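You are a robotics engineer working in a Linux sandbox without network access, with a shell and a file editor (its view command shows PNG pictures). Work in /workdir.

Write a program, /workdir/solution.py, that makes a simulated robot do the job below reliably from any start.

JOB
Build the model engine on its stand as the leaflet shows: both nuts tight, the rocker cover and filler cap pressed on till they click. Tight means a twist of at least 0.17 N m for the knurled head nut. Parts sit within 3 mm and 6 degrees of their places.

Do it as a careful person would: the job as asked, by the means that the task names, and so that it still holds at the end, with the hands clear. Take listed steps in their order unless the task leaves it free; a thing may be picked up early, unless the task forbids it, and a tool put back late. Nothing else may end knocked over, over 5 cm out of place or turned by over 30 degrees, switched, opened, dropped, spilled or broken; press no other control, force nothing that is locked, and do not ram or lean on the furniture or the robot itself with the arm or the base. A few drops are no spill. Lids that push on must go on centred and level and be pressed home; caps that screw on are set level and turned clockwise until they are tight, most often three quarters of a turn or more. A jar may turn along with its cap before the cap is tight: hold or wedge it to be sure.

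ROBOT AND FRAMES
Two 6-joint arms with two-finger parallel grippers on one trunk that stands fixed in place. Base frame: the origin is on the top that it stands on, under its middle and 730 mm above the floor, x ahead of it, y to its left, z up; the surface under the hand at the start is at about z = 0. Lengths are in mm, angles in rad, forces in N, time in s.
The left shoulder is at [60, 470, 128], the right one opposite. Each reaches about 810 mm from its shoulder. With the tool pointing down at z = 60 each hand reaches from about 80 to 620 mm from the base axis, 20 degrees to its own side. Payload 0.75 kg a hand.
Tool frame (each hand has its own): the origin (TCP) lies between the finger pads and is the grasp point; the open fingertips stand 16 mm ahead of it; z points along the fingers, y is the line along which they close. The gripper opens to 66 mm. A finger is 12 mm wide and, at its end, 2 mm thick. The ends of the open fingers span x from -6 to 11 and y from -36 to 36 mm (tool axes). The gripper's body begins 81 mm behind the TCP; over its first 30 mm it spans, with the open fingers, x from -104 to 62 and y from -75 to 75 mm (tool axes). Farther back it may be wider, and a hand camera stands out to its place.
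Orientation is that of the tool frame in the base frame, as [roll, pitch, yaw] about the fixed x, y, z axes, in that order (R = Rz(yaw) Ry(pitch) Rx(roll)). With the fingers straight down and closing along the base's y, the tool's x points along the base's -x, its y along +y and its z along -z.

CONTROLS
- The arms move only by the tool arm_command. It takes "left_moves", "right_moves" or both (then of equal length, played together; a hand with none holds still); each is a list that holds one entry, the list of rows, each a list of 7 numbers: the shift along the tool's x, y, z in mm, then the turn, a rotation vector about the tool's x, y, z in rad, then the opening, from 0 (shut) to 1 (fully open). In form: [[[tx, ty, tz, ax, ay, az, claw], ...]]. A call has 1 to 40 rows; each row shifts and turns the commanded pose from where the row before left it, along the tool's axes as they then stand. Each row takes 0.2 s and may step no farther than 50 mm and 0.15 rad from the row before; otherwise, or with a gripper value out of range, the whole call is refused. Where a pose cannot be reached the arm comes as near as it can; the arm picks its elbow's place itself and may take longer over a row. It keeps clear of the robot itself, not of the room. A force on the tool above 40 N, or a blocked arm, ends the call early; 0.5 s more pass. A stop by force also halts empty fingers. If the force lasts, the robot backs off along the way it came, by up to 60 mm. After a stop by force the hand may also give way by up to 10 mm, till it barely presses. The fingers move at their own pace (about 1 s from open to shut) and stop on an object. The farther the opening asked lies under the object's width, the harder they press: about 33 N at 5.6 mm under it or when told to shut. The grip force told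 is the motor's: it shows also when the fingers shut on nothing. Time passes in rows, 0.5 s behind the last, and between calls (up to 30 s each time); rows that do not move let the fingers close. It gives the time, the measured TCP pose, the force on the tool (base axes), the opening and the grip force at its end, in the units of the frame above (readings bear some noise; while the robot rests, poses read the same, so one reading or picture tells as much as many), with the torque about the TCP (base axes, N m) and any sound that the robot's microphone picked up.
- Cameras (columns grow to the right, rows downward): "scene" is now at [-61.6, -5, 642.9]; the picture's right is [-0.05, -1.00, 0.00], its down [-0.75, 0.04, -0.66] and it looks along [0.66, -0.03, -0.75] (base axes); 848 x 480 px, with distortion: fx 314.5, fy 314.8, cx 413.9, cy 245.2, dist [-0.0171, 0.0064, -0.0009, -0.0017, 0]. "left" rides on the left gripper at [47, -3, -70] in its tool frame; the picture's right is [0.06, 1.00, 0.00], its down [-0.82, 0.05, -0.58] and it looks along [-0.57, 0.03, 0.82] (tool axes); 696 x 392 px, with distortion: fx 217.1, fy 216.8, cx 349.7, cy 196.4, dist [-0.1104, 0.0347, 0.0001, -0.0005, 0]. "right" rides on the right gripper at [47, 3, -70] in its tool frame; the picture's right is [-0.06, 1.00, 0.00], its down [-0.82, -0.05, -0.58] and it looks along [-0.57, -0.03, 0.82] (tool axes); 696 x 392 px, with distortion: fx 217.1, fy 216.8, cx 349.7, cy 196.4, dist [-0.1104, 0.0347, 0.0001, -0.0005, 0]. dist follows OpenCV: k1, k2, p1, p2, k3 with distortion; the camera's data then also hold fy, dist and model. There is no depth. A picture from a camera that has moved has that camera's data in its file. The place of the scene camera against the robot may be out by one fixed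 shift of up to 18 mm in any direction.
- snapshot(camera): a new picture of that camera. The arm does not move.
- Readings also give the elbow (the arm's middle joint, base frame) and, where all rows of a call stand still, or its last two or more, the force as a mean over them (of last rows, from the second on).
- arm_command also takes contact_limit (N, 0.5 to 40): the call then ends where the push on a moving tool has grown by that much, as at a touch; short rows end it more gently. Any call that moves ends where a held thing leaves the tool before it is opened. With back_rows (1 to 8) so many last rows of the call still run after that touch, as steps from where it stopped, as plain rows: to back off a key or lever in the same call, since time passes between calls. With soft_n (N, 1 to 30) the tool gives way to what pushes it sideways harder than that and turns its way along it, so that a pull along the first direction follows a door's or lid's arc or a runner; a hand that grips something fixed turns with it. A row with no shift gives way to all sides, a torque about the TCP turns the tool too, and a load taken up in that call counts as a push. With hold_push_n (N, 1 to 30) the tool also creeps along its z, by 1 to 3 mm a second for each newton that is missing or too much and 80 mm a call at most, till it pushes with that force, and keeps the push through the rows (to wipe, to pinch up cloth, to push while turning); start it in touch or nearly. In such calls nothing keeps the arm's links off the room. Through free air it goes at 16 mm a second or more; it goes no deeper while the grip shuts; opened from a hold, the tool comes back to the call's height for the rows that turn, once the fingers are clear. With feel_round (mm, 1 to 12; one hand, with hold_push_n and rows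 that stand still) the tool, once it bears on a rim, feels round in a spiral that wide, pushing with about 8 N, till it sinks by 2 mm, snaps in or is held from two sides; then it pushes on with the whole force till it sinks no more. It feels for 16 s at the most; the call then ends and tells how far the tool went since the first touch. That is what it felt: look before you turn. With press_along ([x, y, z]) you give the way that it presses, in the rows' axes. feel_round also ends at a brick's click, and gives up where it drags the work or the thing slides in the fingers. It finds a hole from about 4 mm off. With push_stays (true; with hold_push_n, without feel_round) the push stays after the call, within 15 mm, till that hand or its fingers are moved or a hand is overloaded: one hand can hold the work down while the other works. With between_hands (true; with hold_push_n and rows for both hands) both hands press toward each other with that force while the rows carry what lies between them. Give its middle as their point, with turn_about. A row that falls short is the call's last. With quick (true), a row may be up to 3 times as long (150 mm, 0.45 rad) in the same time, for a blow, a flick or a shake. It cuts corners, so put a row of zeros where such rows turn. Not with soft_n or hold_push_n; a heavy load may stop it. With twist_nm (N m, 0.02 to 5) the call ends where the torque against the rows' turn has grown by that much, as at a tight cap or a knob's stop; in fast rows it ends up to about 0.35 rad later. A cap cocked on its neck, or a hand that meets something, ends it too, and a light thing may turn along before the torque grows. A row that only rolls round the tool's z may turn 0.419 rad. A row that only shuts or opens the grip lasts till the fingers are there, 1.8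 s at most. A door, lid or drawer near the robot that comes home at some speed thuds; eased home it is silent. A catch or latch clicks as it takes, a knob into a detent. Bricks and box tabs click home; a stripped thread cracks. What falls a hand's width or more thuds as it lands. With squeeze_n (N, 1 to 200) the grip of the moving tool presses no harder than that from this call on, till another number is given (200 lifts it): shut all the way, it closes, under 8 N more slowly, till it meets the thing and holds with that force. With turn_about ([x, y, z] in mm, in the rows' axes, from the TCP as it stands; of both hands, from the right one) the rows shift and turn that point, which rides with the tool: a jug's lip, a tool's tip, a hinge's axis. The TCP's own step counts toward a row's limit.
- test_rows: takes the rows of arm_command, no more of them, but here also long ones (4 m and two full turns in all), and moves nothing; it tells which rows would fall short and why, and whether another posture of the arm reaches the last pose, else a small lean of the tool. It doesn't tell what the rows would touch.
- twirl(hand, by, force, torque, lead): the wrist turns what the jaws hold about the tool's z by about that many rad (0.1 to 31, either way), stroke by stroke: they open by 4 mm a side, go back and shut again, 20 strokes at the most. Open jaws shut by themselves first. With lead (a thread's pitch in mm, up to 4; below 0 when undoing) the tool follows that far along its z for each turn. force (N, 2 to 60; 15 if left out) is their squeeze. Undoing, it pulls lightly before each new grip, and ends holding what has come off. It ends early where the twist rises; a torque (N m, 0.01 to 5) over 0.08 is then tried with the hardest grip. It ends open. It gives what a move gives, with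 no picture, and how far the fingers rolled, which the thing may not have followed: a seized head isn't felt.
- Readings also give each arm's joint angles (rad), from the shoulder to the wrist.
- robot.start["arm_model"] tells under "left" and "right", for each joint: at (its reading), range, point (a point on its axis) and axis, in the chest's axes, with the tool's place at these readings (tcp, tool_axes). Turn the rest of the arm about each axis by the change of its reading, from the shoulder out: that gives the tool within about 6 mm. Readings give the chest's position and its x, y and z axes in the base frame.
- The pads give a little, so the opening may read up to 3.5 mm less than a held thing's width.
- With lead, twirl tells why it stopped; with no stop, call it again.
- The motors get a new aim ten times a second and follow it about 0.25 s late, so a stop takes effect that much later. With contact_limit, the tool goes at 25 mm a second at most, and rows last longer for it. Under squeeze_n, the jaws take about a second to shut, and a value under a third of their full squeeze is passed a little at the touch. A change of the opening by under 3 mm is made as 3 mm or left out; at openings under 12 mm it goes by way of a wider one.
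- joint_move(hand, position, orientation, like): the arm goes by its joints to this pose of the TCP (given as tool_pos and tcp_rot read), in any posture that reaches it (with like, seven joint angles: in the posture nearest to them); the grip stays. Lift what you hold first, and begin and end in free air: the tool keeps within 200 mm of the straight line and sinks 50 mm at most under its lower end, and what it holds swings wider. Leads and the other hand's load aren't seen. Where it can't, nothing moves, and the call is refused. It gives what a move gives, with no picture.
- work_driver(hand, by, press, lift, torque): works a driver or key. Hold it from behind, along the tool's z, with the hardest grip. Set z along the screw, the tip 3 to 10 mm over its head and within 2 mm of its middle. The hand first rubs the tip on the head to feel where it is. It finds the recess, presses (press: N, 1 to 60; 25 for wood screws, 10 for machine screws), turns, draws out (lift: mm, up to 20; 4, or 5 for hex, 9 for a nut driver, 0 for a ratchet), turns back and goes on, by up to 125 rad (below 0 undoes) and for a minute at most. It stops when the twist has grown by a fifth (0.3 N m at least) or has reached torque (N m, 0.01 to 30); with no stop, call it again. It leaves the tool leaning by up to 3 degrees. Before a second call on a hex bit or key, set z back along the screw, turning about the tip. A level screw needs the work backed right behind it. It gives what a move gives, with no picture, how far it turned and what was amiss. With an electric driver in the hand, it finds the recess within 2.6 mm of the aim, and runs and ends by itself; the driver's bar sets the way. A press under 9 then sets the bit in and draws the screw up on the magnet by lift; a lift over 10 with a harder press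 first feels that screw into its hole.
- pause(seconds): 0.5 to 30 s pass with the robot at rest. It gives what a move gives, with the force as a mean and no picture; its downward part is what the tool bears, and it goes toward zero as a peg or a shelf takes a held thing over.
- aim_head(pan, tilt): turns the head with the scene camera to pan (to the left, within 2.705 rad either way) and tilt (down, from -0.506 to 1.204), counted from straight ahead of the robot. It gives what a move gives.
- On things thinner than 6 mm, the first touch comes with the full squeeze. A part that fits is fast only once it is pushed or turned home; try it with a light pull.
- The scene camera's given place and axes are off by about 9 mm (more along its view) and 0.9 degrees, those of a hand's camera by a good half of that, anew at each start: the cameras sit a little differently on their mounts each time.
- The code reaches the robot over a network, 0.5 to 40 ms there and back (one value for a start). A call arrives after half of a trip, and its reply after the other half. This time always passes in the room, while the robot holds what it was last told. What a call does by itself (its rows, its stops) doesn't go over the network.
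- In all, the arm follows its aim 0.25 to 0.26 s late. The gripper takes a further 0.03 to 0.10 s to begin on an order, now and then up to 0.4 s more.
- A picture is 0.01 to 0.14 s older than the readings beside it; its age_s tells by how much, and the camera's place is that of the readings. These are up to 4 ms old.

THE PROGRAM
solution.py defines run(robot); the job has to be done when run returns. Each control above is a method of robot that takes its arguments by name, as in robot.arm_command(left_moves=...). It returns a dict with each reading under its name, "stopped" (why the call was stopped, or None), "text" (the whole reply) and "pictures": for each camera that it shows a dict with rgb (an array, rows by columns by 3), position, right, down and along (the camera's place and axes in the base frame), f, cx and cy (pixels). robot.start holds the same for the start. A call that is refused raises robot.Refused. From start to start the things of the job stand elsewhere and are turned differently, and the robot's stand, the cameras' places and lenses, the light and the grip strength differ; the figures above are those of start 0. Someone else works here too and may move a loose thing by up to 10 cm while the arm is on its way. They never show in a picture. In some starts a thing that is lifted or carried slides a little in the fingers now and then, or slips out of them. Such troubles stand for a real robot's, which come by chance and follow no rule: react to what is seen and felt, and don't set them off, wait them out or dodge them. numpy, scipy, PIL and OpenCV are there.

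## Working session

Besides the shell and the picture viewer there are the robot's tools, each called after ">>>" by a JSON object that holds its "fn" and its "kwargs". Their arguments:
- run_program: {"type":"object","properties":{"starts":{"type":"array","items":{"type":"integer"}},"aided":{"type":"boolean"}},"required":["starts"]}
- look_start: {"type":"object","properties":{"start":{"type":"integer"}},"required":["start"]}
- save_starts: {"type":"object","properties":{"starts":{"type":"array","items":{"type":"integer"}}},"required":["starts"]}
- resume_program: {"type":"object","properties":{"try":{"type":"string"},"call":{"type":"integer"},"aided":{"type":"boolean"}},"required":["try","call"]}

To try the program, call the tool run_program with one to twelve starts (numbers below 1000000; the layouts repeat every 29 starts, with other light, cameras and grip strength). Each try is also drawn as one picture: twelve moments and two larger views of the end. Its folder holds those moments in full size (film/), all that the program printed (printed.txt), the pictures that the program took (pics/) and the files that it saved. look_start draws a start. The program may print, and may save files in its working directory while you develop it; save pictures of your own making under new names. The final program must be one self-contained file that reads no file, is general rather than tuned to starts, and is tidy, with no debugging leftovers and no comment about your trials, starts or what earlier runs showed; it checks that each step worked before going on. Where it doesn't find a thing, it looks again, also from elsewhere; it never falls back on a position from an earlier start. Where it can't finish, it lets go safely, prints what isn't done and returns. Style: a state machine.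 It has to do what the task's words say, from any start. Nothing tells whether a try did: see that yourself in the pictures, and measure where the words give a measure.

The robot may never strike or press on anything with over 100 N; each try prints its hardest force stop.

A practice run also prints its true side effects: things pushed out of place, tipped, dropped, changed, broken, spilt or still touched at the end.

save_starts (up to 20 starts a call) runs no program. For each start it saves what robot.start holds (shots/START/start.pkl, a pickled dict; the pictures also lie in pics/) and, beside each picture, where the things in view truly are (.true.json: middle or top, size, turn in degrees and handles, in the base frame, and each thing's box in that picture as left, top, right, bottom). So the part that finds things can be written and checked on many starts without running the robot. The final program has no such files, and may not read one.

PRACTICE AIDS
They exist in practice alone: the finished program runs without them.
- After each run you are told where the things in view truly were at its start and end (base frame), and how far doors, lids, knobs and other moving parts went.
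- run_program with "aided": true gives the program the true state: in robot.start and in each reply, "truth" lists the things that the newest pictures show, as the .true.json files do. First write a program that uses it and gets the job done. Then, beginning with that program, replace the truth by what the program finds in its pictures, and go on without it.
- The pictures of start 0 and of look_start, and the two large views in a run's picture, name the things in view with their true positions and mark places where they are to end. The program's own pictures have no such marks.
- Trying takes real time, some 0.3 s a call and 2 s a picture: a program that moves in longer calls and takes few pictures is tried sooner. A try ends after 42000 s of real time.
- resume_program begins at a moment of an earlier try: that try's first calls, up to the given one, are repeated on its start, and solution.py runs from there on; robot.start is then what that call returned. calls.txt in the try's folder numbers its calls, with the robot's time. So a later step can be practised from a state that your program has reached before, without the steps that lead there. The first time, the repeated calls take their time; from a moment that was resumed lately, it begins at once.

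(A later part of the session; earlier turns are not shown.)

>>> {"fn": "run_program", "kwargs": {"starts": [2,5,21], "aided": true}}

```text
start 2: the program ran to its end; ended at 71 s after 58 calls; force stops 0; side effects: none; picture: runs/006_start2/film.png
truly, at the start (base frame, mm): engine display stand middle [261.0, -163.0, 69.0], turned -6.0 degrees; model engine block middle [477.0, 165.0, 30.0], turned -90.0 degrees; model piston middle [207.0, 18.0, 21.0], turned 165.0 degrees; model piston middle [232.0, -45.0, 21.0], turned -72.0 degrees; model piston middle [223.0, 285.0, 21.0], turned -176.0 degrees; model piston middle [271.0, 306.0, 21.0], turned 178.0 degrees; model head gasket middle [392.0, 165.0, 19.0], turned -90.0 degrees; model cylinder head middle [461.0, -252.0, 28.0], turned -90.0 degrees; model air cleaner middle [295.0, -361.0, 18.0], turned 63.0 degrees; model exhaust stack middle [387.0, -274.0, 39.0], turned 19.0 degrees; model radiator core middle [452.0, 283.0, 54.0], turned -90.0 degrees; model oil filter middle [264.0, 108.0, 26.0], turned 72.0 degrees; knurled head nut middle [396.0, -458.0, 7.0], turned -106.0 degrees; knurled head nut middle [336.0, -281.0, 16.0], turned 149.0 degrees; model rocker cover middle [210.0, -301.0, 21.0], turned -17.0 degrees; model filler cap middle [470.0, -378.0, 16.0], turned 121.0 degrees
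truly, at the end (base frame, mm): engine display stand middle [261.0, -163.0, 69.0], turned -6.0 degrees; model engine block middle [477.0, 165.0, 30.0], turned -90.0 degrees; model piston middle [207.0, 18.0, 21.0], turned 165.0 degrees; model piston middle [232.0, -45.0, 21.0], turned -72.0 degrees; model piston middle [223.0, 285.0, 21.0], turned -176.0 degrees; model piston middle [271.0, 306.0, 21.0], turned 178.0 degrees; model head gasket middle [392.0, 165.0, 19.0], turned -90.0 degrees; model cylinder head middle [461.0, -252.0, 28.0], turned -90.0 degrees; model air cleaner middle [295.0, -361.0, 18.0], turned 63.0 degrees; model exhaust stack middle [387.0, -274.0, 39.0], turned 19.0 degrees; model radiator core middle [452.0, 283.0, 54.0], turned -90.0 degrees; model oil filter middle [264.0, 108.0, 26.0], turned 72.0 degrees; knurled head nut middle [396.0, -458.0, 7.0], turned -106.0 degrees; knurled head nut middle [336.0, -281.0, 16.0], turned 149.0 degrees; model rocker cover middle [210.0, -301.0, 21.0], turned -17.0 degrees; model filler cap middle [470.0, -378.0, 16.0], turned 121.0 degrees
 2.402] F [-2.0, -4.6, -1.2] w 66.0 0.1 None 31.5
right go [264.9 -93.1 150. ] -> [265.0, -94.6, 145.8] [3.133, 0.455, 1.515] F [-3.7, -6.5, -1.9] w 66.0 0.0 None 33.9
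right go [264.9 -93.1 200. ] -> [264.0, -93.0, 195.8] [3.131, 0.454, 1.503] F [-3.6, -7.4, -3.1] w 66.0 0.2 None 34.9
right go [264.9 -93.1 200. ] -> [265.5, -90.7, 190.7] [-3.126, -0.023, -2.077] F [2.4, 5.8, 1.8] w 66.0 0.1 None 40.0
right go [ 171.1 -158.   200. ] -> [171.8, -155.5, 193.9] [-3.114, 0.79, 3.102] F [0.5, 4.5, 0.0] w 66.0 0.1 None 43.3
right go [ 176.1 -158.2  110. ] -> [178.7, -159.5, 110.5] [-3.131, 0.88, 3.086] F [0.7, 1.0, 0.8] w 66.0 0.1 None 44.5
right go [ 176.1 -158.2  200. ] -> [178.6, -160.8, 189.5] [-3.091, 0.892, 3.114] F [0.3, -0.3, -2.9] w 66.0 0.0 None 45.6
right go [ 176.1 -158.2  200. ] -> [175.0, -160.4, 195.7] [-3.123, -0.016, -1.929] F [-2.4, -3.6, -1.7] w 66.0 0.1 None 49.3
right go [ 180.7 -203.6  200. ] -> [181.4, -203.5, 196.9] [-3.112, 0.787, -2.66] F [1.0, 3.2, 0.9] w 66.0 0.1 None 52.1
right go [ 185.1 -201.3  110. ] -> [188.0, -202.5, 111.3] [-3.133, 0.875, -2.684] F [0.2, 0.4, 1.6] w 66.0 0.1 None 53.2
right go [ 185.1 -201.3  200. ] -> [186.7, -205.0, 191.7] [-3.096, 0.874, -2.647] F [1.1, 0.6, -3.2] w 66.0 0.0 None 54.4
right go [ 185.1 -201.3  200. ] -> [184.1, -203.3, 195.5] [-3.122, -0.013, -2.012] F [-1.9, -2.9, -1.3] w 66.0 0.1 None 57.3
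right go [ 211.7 -238.3  200. ] -> [203.5, -227.2, 193.4] [-3.098, 0.494, -2.089] F [0.3, -2.7, -2.3] w 66.0 0.1 stopped in row 7 (right hand): the arm was blocked (upper arm on something outside); the commanded pose is now the measured one 59.1
right go [ 214.4 -234.1  110. ] -> [195.7, -240.8, 108.9] [-3.095, 0.581, -2.077] F [2.6, 4.6, 0.0] w 66.0 0.1 None 60.4
right go [ 214.4 -234.1  200. ] -> [208.2, -221.4, 183.6] [-3.089, 0.553, -2.087] F [4.1, 4.8, -3.6] w 66.0 0.1 None 61.6
right go [ 214.4 -234.1  200. ] -> [203.9, -220.8, 195.7] [-3.097, -0.277, -2.115] F [-2.4, -3.3, -2.0] w 66.0 0.1 None 63.6
right go [ 256.  -252.9  200. ] -> [247.7, -235.2, 195.4] [3.017, 0.512, -1.662] F [3.1, 2.2, 2.4] w 66.0 0.0 None 66.1
right go [ 256.2 -247.9  110. ] -> [237.3, -253.5, 113.0] [3.021, 0.609, -1.665] F [-0.3, 0.3, 1.1] w 66.0 0.0 None 67.2
right go [ 256.2 -247.9  200. ] -> [246.0, -234.5, 188.8] [2.995, 0.597, -1.69] F [0.3, 0.1, -2.8] w 66.0 0.0 None 68.4
right go [ 256.2 -247.9  200. ] -> [246.8, -233.4, 193.4] [-3.065, -0.274, -2.267] F [-2.4, -3.4, -1.2] w 66.0 0.0 None 71.3
wall 54.75044369697571

start 5: the program ran to its end; ended at 133 s after 106 calls; force stops 2, the hardest at 55 N; side effects: engine stand is still touched; picture: runs/006_start5/film.png
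truly, at the start (base frame, mm): engine display stand middle [259.0, -91.0, 69.0], turned -170.0 degrees; model engine block middle [433.0, -74.0, 30.0], turned 77.0 degrees; model piston middle [517.0, 294.0, 21.0], turned -101.0 degrees; model piston middle [374.0, 61.0, 21.0], turned -173.0 degrees; model piston middle [235.0, 20.0, 21.0], turned -78.0 degrees; model piston middle [243.0, 217.0, 21.0], turned 91.0 degrees; model head gasket middle [392.0, 165.0, 19.0], turned -90.0 degrees; model cylinder head middle [461.0, -252.0, 28.0], turned -90.0 degrees; model air cleaner middle [265.0, -386.0, 18.0], turned -114.0 degrees; model exhaust stack middle [382.0, -416.0, 39.0], turned -176.0 degrees; model radiator core middle [452.0, 283.0, 54.0], turned -90.0 degrees; model oil filter middle [302.0, 279.0, 26.0], turned 116.0 degrees; knurled head nut middle [247.0, 140.0, 16.0], turned -87.0 degrees; knurled head nut middle [517.0, -371.0, 16.0], turned 173.0 degrees; model rocker cover middle [269.0, -221.0, 21.0], turned 137.0 degrees; model filler cap middle [223.0, -332.0, 16.0], turned 22.0 degrees
truly, at the end (base frame, mm): engine display stand middle [245.0, -33.0, 69.0], turned 153.0 degrees; model engine block middle [433.0, -74.0, 30.0], turned 77.0 degrees; model piston middle [517.0, 294.0, 21.0], turned -101.0 degrees; model piston middle [374.0, 61.0, 21.0], turned -173.0 degrees; model piston middle [243.0, 44.0, 21.0], turned -71.0 degrees; model piston middle [243.0, 217.0, 21.0], turned 91.0 degrees; model head gasket middle [392.0, 165.0, 19.0], turned -90.0 degrees; model cylinder head middle [461.0, -252.0, 28.0], turned -90.0 degrees; model air cleaner middle [265.0, -386.0, 18.0], turned -114.0 degrees; model exhaust stack middle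 [382.0, -416.0, 39.0], turned -176.0 degrees; model radiator core middle [452.0, 283.0, 54.0], turned -90.0 degrees; model oil filter middle [302.0, 279.0, 26.0], turned 116.0 degrees; knurled head nut middle [247.0, 140.0, 16.0], turned -87.0 degrees; knurled head nut middle [517.0, -371.0, 16.0], turned 173.0 degrees; model rocker cover middle [269.0, -221.0, 21.0], turned 137.0 degrees; model filler cap middle [223.0, -332.0, 16.0], turned 22.0 degrees
29.3   50. ] -> [203.4, -366.0, 47.4] [3.084, -0.009, -2.243] F [-0.6, -1.5, -0.2] w 66.0 0.1 None 102.9
right go [ 228.1 -317.9   50. ] -> [194.7, -362.9, 50.3] [3.103, 0.037, -1.431] F [2.6, 1.1, 0.4] w 66.0 0.0 None 104.9
right go [ 213.3 -320.6   50. ] -> [194.7, -362.9, 50.1] [3.103, 0.037, -1.431] F [2.6, 1.4, 1.6] w 66.0 0.0 None 105.6
right go [ 223.1 -357.    70. ] -> [194.7, -362.9, 50.1] [3.103, 0.037, -1.431] F [3.6, 0.5, -0.2] w 66.0 0.1 None 106.4
right go [ 203.9 -348.2   70. ] -> [194.3, -363.1, 50.7] [3.112, 0.03, -1.44] F [3.0, 1.1, 0.2] w 66.0 0.0 None 107.2
right go [ 198.4 -327.8   70. ] -> [194.0, -362.6, 50.3] [3.112, 0.03, -1.44] F [2.9, 0.3, 0.4] w 66.0 0.1 None 107.9
right go [ 198.4 -327.8  200. ] -> [183.9, -288.0, 146.6] [3.113, 0.022, -1.444] F [-1.3, -2.7, -2.3] w 66.0 0.1 None 109.3
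right go [ 198.4 -327.8  200. ] -> [184.5, -286.1, 149.5] [2.549, -0.345, -0.374] F [-0.7, -4.2, -0.7] w 66.0 0.0 None 112.2
right go [ 471.3 -380.9  200. ] -> [159.8, -112.0, 27.3] [-2.609, -0.49, -2.363] F [1.3, 4.5, 3.5] w 65.5 0.1 stopped in row 15 (right hand): the force on the tool passed its limit at 48 N (the readings are from after the stop); the commanded pose is now the measured one 115.7
right go [ 520.2 -385.7   50. ] -> [159.8, -114.8, 27.2] [-2.669, -0.438, -2.328] F [0.2, -4.0, 0.3] w 66.0 0.0 stopped in row 3 (right hand): the force on the tool passed its limit at 55 N (the readings are from after the stop); the commanded pose is now the measured one 116.7
right go [ 531.3 -375.6   50. ] -> [153.5, -115.1, 27.1] [2.96, -0.621, -1.153] F [1.3, -5.1, 3.0] w 66.0 0.1 None 118.9
right go [ 528.1 -360.9   50. ] -> [153.1, -118.5, 27.7] [2.667, -0.454, -0.59] F [5.2, 1.8, 3.8] w 66.0 0.0 None 120.4
right go [ 513.8 -356.3   50. ] -> [153.1, -118.5, 27.7] [2.667, -0.454, -0.59] F [5.4, 2.1, 2.9] w 66.0 0.0 None 121.2
right go [ 505.3 -393.1   70. ] -> [153.4, -130.3, 64.0] [3.09, 0.054, -1.361] F [1.3, 4.5, -1.1] w 66.0 0.0 None 123.8
right go [ 492.6 -376.3   70. ] -> [135.9, -126.1, 65.1] [-2.709, 0.201, -2.026] F [-0.3, 0.8, 1.1] w 66.0 0.2 None 126.5
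right go [ 497.2 -355.7   70. ] -> [129.2, -117.1, 50.7] [-2.362, 0.536, -2.581] F [0.4, -4.5, 1.5] w 66.0 0.0 None 129.3
right go [ 497.2 -355.7  200. ] -> [129.3, -117.1, 50.8] [-2.362, 0.536, -2.581] F [1.9, -5.0, 1.3] w 66.0 0.0 None 130.1
right go [ 497.2 -355.7  200. ] -> [119.7, -114.1, 52.7] [-2.71, -0.489, -2.22] F [-2.5, -3.1, 1.0] w 66.0 0.1 None 133.1
wall 120.0401680469513

start 21: the program ran to its end; ended at 121 s after 89 calls; force stops 0; side effects: none; picture: runs/006_start21/film.png
truly, at the start (base frame, mm): engine display stand middle [362.0, -35.0, 70.0], turned 53.0 degrees; model engine block middle [477.0, 165.0, 30.0], turned -90.0 degrees; model piston middle [295.0, 194.0, 21.0], turned 15.0 degrees; model piston middle [330.0, 316.0, 21.0], turned -111.0 degrees; model piston middle [242.0, 214.0, 21.0], turned -127.0 degrees; model piston middle [317.0, 238.0, 21.0], turned 104.0 degrees; model head gasket middle [392.0, 165.0, 19.0], turned -90.0 degrees; model cylinder head middle [461.0, -252.0, 28.0], turned -90.0 degrees; model air cleaner middle [508.0, -354.0, 18.0], turned 170.0 degrees; model exhaust stack middle [282.0, -368.0, 39.0], turned -84.0 degrees; model radiator core middle [452.0, 283.0, 54.0], turned -90.0 degrees; model oil filter middle [203.0, 2.0, 26.0], turned 72.0 degrees; knurled head nut middle [222.0, -366.0, 16.0], turned 96.0 degrees; knurled head nut middle [343.0, -404.0, 16.0], turned 133.0 degrees; model rocker cover middle [475.0, -440.0, 19.0], turned -92.0 degrees; model filler cap middle [382.0, -318.0, 16.0], turned -62.0 degrees
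truly, at the end (base frame, mm): engine display stand middle [362.0, -35.0, 70.0], turned 53.0 degrees; model engine block middle [479.0, 110.0, 30.0], turned -89.0 degrees; model piston middle [295.0, 194.0, 21.0], turned 15.0 degrees; model piston middle [330.0, 316.0, 21.0], turned -111.0 degrees; model piston middle [242.0, 214.0, 21.0], turned -127.0 degrees; model piston middle [317.0, 238.0, 21.0], turned 104.0 degrees; model head gasket middle [392.0, 165.0, 19.0], turned -90.0 degrees; model cylinder head middle [461.0, -252.0, 28.0], turned -90.0 degrees; model air cleaner middle [508.0, -354.0, 18.0], turned 170.0 degrees; model exhaust stack middle [282.0, -368.0, 39.0], turned -84.0 degrees; model radiator core middle [452.0, 283.0, 54.0], turned -90.0 degrees; model oil filter middle [203.0, 2.0, 26.0], turned 72.0 degrees; knurled head nut middle [222.0, -366.0, 16.0], turned 96.0 degrees; knurled head nut middle [343.0, -404.0, 16.0], turned 133.0 degrees; model rocker cover middle [475.0, -440.0, 19.0], turned -92.0 degrees; model filler cap middle [382.0, -318.0, 16.0], turned -62.0 degrees
, 0.705, 1.838] F [0.0, -0.2, -2.3] w 65.9 0.1 None 71.1
left go [445.7 307.2 200. ] -> [443.2, 308.8, 200.6] [-3.123, 0.002, 2.74] F [-4.4, 2.1, -2.5] w 65.9 0.1 None 74.0
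left go [188.7  48.8 200. ] -> [188.3, 50.3, 201.7] [3.142, -0.007, 0.309] F [-1.6, 4.4, -1.4] w 65.9 0.0 None 78.2
left go [188.7  -2.4  70. ] -> [189.1, -1.2, 75.2] [3.135, -0.007, 0.299] F [0.0, 1.9, 0.7] w 65.9 0.1 None 79.6
left go [199.6 -12.6  70. ] -> [196.9, -12.6, 70.9] [3.131, -0.005, 1.33] F [-1.6, 6.1, -1.2] w 65.9 0.0 None 81.7
left go [214.   -8.2  70. ] -> [210.7, -10.4, 71.0] [3.134, 0.007, 2.375] F [0.2, 1.9, 0.3] w 65.9 0.0 None 83.8
left go [217.3   6.4  70. ] -> [215.1, 4.8, 63.2] [3.128, 0.011, -2.857] F [0.7, -3.9, 0.3] w 65.9 0.1 None 86.1
left go [180.   11.8  70. ] -> [182.2, 10.9, 66.4] [3.123, 0.701, 2.735] F [0.8, -4.9, -0.2] w 65.9 0.1 None 88.8
left go [195.7  25.9  70. ] -> [193.2, 24.4, 65.7] [3.123, 0.686, 1.852] F [-0.1, -4.6, -1.9] w 65.9 0.1 None 91.5
left go [216.6  23.   70. ] -> [212.1, 23.7, 70.6] [3.136, 0.693, 0.991] F [-2.2, 3.1, 1.3] w 65.9 0.0 None 94.3
left go [216.6  23.  200. ] -> [210.3, 24.3, 189.4] [-3.124, 0.688, 0.998] F [-0.1, -0.6, -3.4] w 65.9 0.1 None 95.6
left go [216.6  23.  200. ] -> [216.4, 24.6, 201.9] [3.134, 0.002, 1.902] F [-1.3, 5.3, -2.6] w 65.9 0.1 None 98.5
left go [271.5 221.6 200. ] -> [269.1, 221.4, 199.7] [3.14, -0.004, 0.709] F [2.2, -4.1, 1.2] w 65.9 0.0 None 100.9
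left go [283.6 184.3  60. ] -> [286.8, 185.4, 66.0] [3.126, -0.002, 0.705] F [0.5, -0.4, 1.1] w 65.9 0.2 None 102.2
left go [297.7 179.2  60. ] -> [293.5, 178.8, 62.1] [3.141, 0.0, 1.737] F [-2.7, 3.1, 0.4] w 65.9 0.0 None 104.3
left go [309.1 189.   60. ] -> [305.2, 186.6, 62.1] [-3.137, 0.007, 2.791] F [-0.3, 0.0, -0.1] w 65.9 0.1 None 106.5
left go [306.4 203.7  60. ] -> [304.4, 198.9, 58.5] [3.141, 0.002, -2.45] F [2.8, -3.5, -1.2] w 65.9 0.0 None 108.6
left go [270.  193.8  70. ] -> [271.8, 190.9, 74.4] [-3.119, 0.702, -3.114] F [1.1, -0.9, 1.5] w 65.9 0.0 None 111.1
left go [278.8 213.   70. ] -> [275.7, 209.8, 70.9] [3.138, 0.696, 2.267] F [1.3, -3.2, -0.4] w 65.9 0.0 None 114.1
left go [299.2 218.7  70. ] -> [294.3, 216.5, 72.0] [-3.141, 0.705, 1.401] F [-3.5, 0.6, 1.0] w 65.9 0.1 None 117.0
left go [299.2 218.7 200. ] -> [295.5, 216.6, 194.4] [-3.124, 0.703, 1.403] F [0.1, -1.0, -1.5] w 65.9 0.0 None 118.3
left go [299.2 218.7 200. ] -> [295.1, 219.3, 200.7] [-3.14, 0.005, 2.325] F [-2.5, 3.0, -1.3] w 65.9 0.0 None 121.2
wall 95.840815782547
```

```bash
cd /workdir/dev; grep -v skip ../runs/006_start5/printed.txt | sed -n '10,22p;42,50p' | cut -c1-220; python3 -c "
from lib import *
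L=pickle.load(open('../runs/006_start2/log.pkl','rb'))
print(len(L))
ims=[cv2.convertScaleAbs(cv2.rotate(e['pic']['rgb'][...,::-1],cv2.ROTATE_180),alpha=1.3) for e in L[1:]]
sel=[0,2,3,5,7,9,11,13,15]
cv2.imwrite('../pics/a.png',np.vstack([np.hstack([ims[sel[i*3+j]] for j in range(3)]) for i in range(3)]))
for e in L[-6:]: print(e['r']['right_elbow'],e['r']['right_joint angles'])
"
```

```text
right go [ 437.7 -242.8   75. ] -> [436.5, -246.7, 74.7] [-3.136, 0.688, 2.766] F [-2.9, -3.0, -0.1] w 66.0 0.0 None 23.5
right go [ 437.7 -242.8  200. ] -> [437.8, -245.5, 190.2] [-3.123, 0.688, 2.77] F [0.2, -0.7, -2.9] w 66.0 0.0 None 24.9
right go [ 437.7 -242.8  200. ] -> [435.2, -242.4, 198.8] [3.135, -0.005, -2.608] F [-4.6, -2.5, -2.5] w 66.0 0.1 None 27.9
right go [ 248.1 -245.9  200. ] -> [252.4, -246.3, 199.4] [-3.14, -0.002, 2.443] F [3.0, 3.5, 0.3] w 66.0 0.2 None 30.2
right go [ 280.5 -230.6   60. ] -> [279.6, -227.8, 64.6] [3.131, -0.002, 2.442] F [0.8, 0.3, 2.5] w 66.0 0.1 None 31.6
right go [ 283.1 -215.9   60. ] -> [281.8, -218.9, 59.3] [3.14, -0.004, -2.808] F [-2.0, -2.6, 0.4] w 66.0 0.0 None 33.8
right go [ 271.6 -206.2   60. ] -> [271.9, -208.9, 59.7] [-3.141, -0.002, -1.756] F [-1.4, -2.7, 0.1] w 66.0 0.1 None 36.2
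right go [ 257.5 -211.4   60. ] -> [260.7, -211.1, 58.1] [3.14, 0.0, -0.709] F [2.9, 2.4, -1.1] w 66.0 0.1 None 38.4
right go [ 273.3 -245.6   70. ] -> [275.8, -242.7, 74.6] [-3.124, 0.702, -1.377] F [0.0, 0.6, 3.2] w 66.0 0.1 None 40.9
right go [ 252.9 -240.1   70. ] -> [255.8, -241.0, 71.4] [-3.14, 0.698, -2.276] F [2.2, 1.6, -0.7] w 66.0 0.0 None 44.0
right go [ 244. -221.   70.] -> [245.4, -225.2, 69.9] [3.141, 0.702, 3.142] F [0.0, -3.2, -0.1] w 66.0 0.0 None 46.8
right go [ 244. -221.  200.] -> [245.5, -224.7, 195.0] [-3.129, 0.702, 3.14] F [-0.1, 0.3, -2.5] w 66.0 0.1 None 48.2
right go [ 244. -221.  200.] -> [241.8, -223.4, 198.8] [-3.136, 0.0, -2.213] F [-2.3, -2.4, -2.8] w 66.0 0.1 None 51.1
right go [ 242.9 -374.4  200. ] -> [241.5, -399.6, 192.3] [3.084, 0.009, -1.927] F [-2.9, -0.5, -2.6] w 66.0 0.1 None 96.8
right go [ 206.7 -345.8  200. ] -> [200.5, -403.6, 197.6] [3.113, -0.047, 3.012] F [3.0, -0.1, 1.7] w 66.0 0.1 None 99.4
right go [ 232.7 -343.4   50. ] -> [210.4, -378.2, 51.2] [3.115, -0.044, 3.011] F [1.5, -0.4, 2.2] w 66.0 0.0 None 100.7
right go [ 237.8 -329.3   50. ] -> [203.4, -366.0, 47.4] [3.084, -0.009, -2.243] F [-0.6, -1.5, -0.2] w 66.0 0.1 None 102.9
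right go [ 228.1 -317.9   50. ] -> [194.7, -362.9, 50.3] [3.103, 0.037, -1.431] F [2.6, 1.1, 0.4] w 66.0 0.0 None 104.9
right go [ 213.3 -320.6   50. ] -> [194.7, -362.9, 50.1] [3.103, 0.037, -1.431] F [2.6, 1.4, 1.6] w 66.0 0.0 None 105.6
right go [ 223.1 -357.    70. ] -> [194.7, -362.9, 50.1] [3.103, 0.037, -1.431] F [3.6, 0.5, -0.2] w 66.0 0.1 None 106.4
right go [ 203.9 -348.2   70. ] -> [194.3, -363.1, 50.7] [3.112, 0.03, -1.44] F [3.0, 1.1, 0.2] w 66.0 0.0 None 107.2
right go [ 198.4 -327.8   70. ] -> [194.0, -362.6, 50.3] [3.112, 0.03, -1.44] F [2.9, 0.3, 0.4] w 66.0 0.1 None 107.9
23
[62.9, -550.9, 423.0] [1.602, -0.466, 0.0, 2.323, -0.827, 1.082, 1.463]
[61.0, -498.1, 433.0] [1.621, -0.286, 0.0, 2.557, -1.169, 0.878, 1.97]
[8.0, -566.0, 414.1] [1.075, -0.56, 0.0, 2.281, -0.068, 0.93, 0.059]
[8.0, -566.0, 414.1] [1.075, -0.562, 0.0, 2.611, -0.106, 0.517, 0.101]
[19.1, -497.0, 430.0] [0.59, -0.356, 0.0, 2.135, 0.513, 1.178, -1.079]
[24.0, -489.1, 431.0] [0.489, -0.328, 0.0, 2.443, 0.744, 0.923, -1.457]
```

View /workdir/pics/a.png

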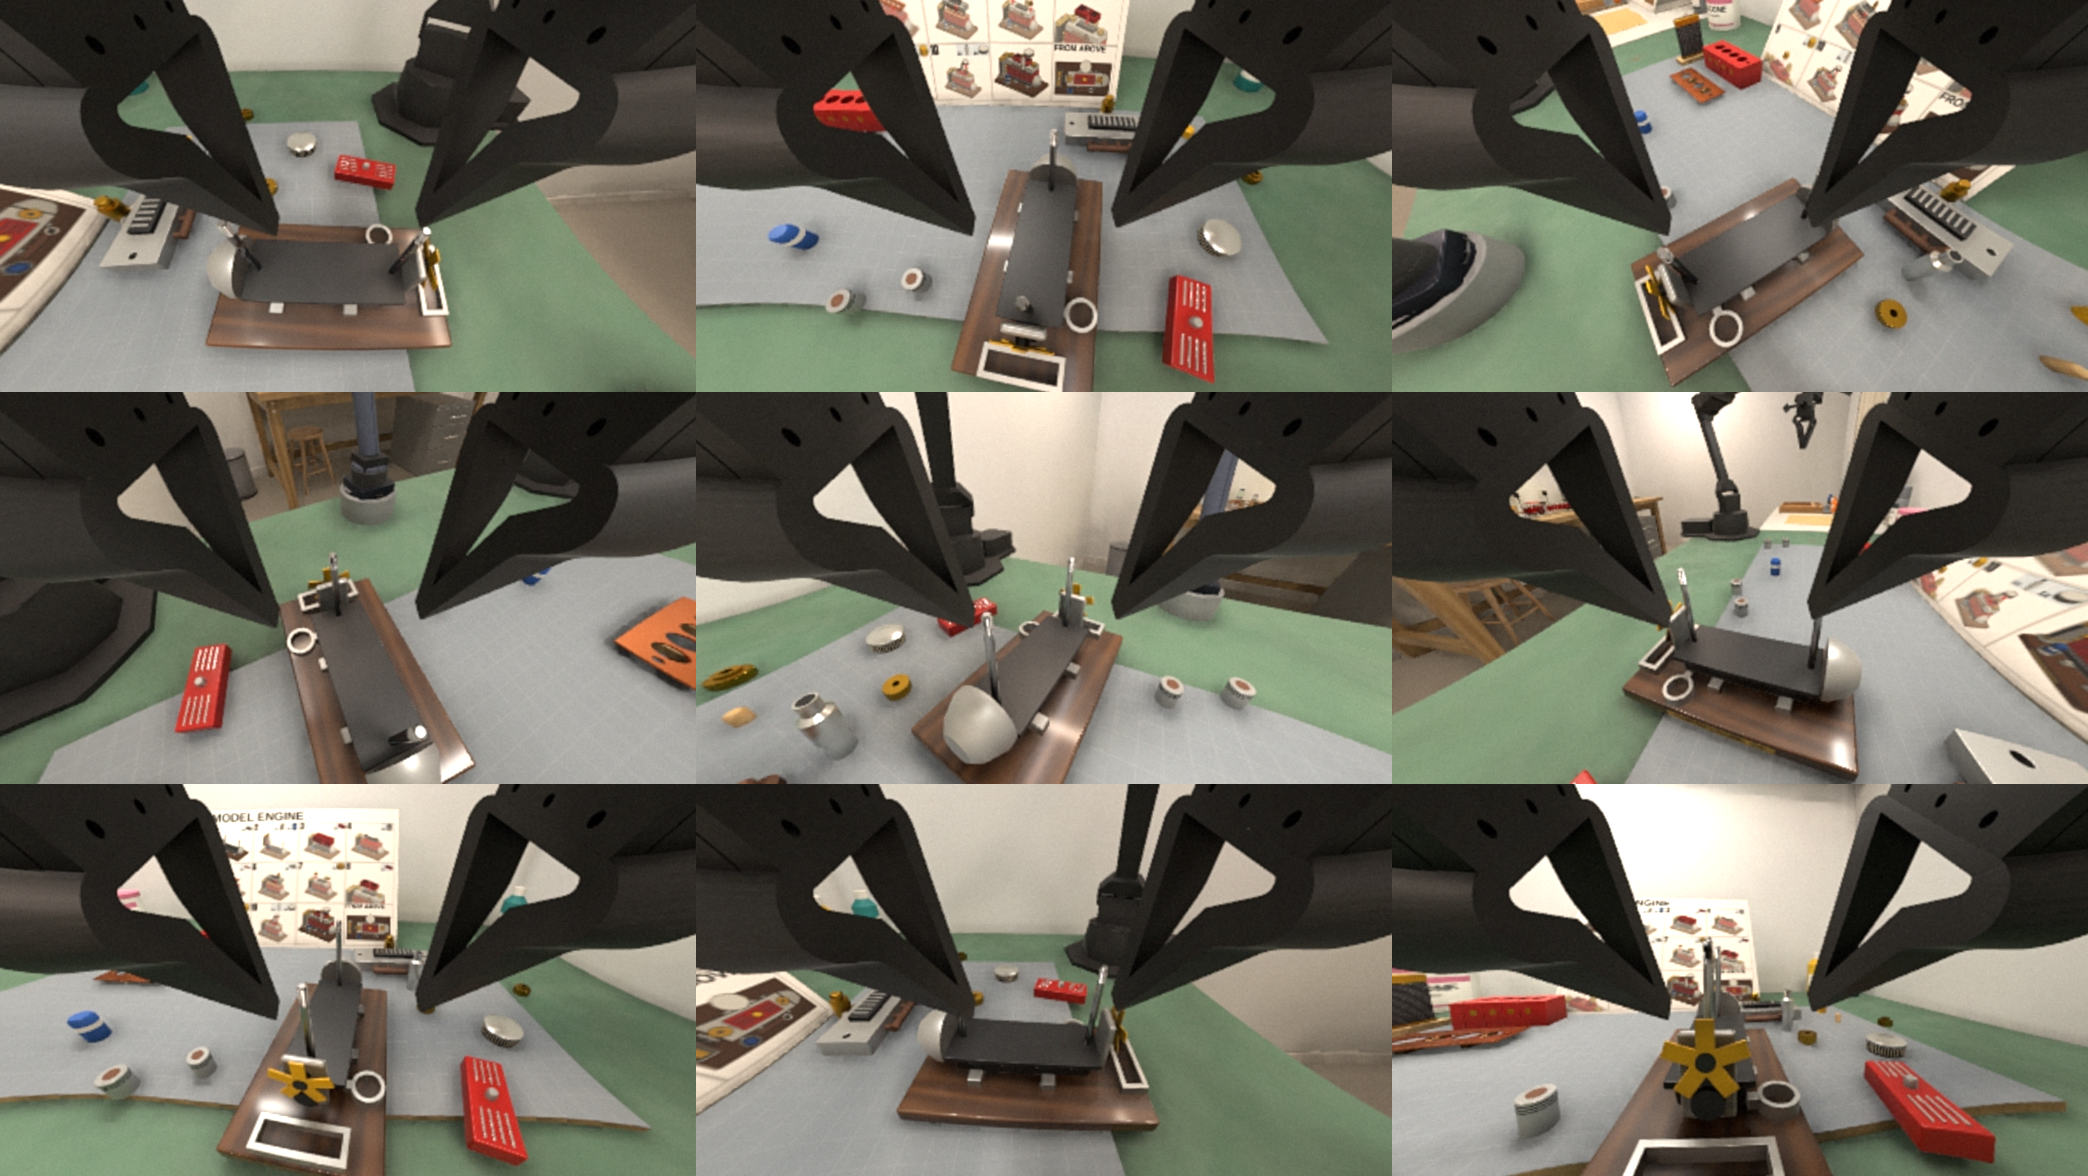

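```bash
cd /workdir/dev; grep -n stopped ../runs/006_start5/printed.txt | cut -c1-250; python3 -c "
from lib import *
def mont(run,sel,out):
    L=pickle.load(open(f'../runs/{run}/log.pkl','rb'))
    print([(i,e['tag']) for i,e in enumerate(L) if i==0 or e['tag']!=L[i-1]['tag']],len(L))
    ims=[cv2.resize(cv2.convertScaleAbs(cv2.rotate(L[i]['pic']['rgb'][...,::-1],cv2.ROTATE_180),alpha=1.3)[172:392,190:510],None,fx=1.5,fy=1.5,interpolation=cv2.INTER_CUBIC) for i in sel]
    cv2.imwrite(out,np.vstack([np.hstack(ims[i:i+4]) for i in range(0,len(ims),4)]))
mont('006_start5',[1,2,3,4,5,6,7,8,10,13,15,19,22,24,26,27],'../pics/a.png')
mont('006_start21',[1,3,4,6,8,10,12,14,15,17,19,21,23,27,30,34],'../pics/b.png')
"
```

```text
40:right go [ 242.9 -374.4   70. ] -> [236.9, -395.2, 63.7] [3.087, 0.651, -2.923] F [-0.2, 1.1, 0.5] w 66.0 0.0 stopped in row 4 (right hand): the arm was blocked (upper arm on something outside); the commanded pose is now the measured one 92.5
53:right go [ 471.3 -380.9  200. ] -> [159.8, -112.0, 27.3] [-2.609, -0.49, -2.363] F [1.3, 4.5, 3.5] w 65.5 0.1 stopped in row 15 (right hand): the force on the tool passed its limit at 48 N (the readings are from after the stop); the commanded pose
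54:right go [ 520.2 -385.7   50. ] -> [159.8, -114.8, 27.2] [-2.669, -0.438, -2.328] F [0.2, -4.0, 0.3] w 66.0 0.0 stopped in row 3 (right hand): the force on the tool passed its limit at 55 N (the readings are from after the stop); the commanded pos
[(0, ''), (1, 'head'), (8, 'cover'), (15, 'stack'), (22, 'cleaner'), (29, 'cap'), (36, 'nut')] 43
[(0, ''), (1, 'block'), (8, 'gasket'), (15, 'radiator'), (22, 'filter'), (29, 'piston')] 36
```

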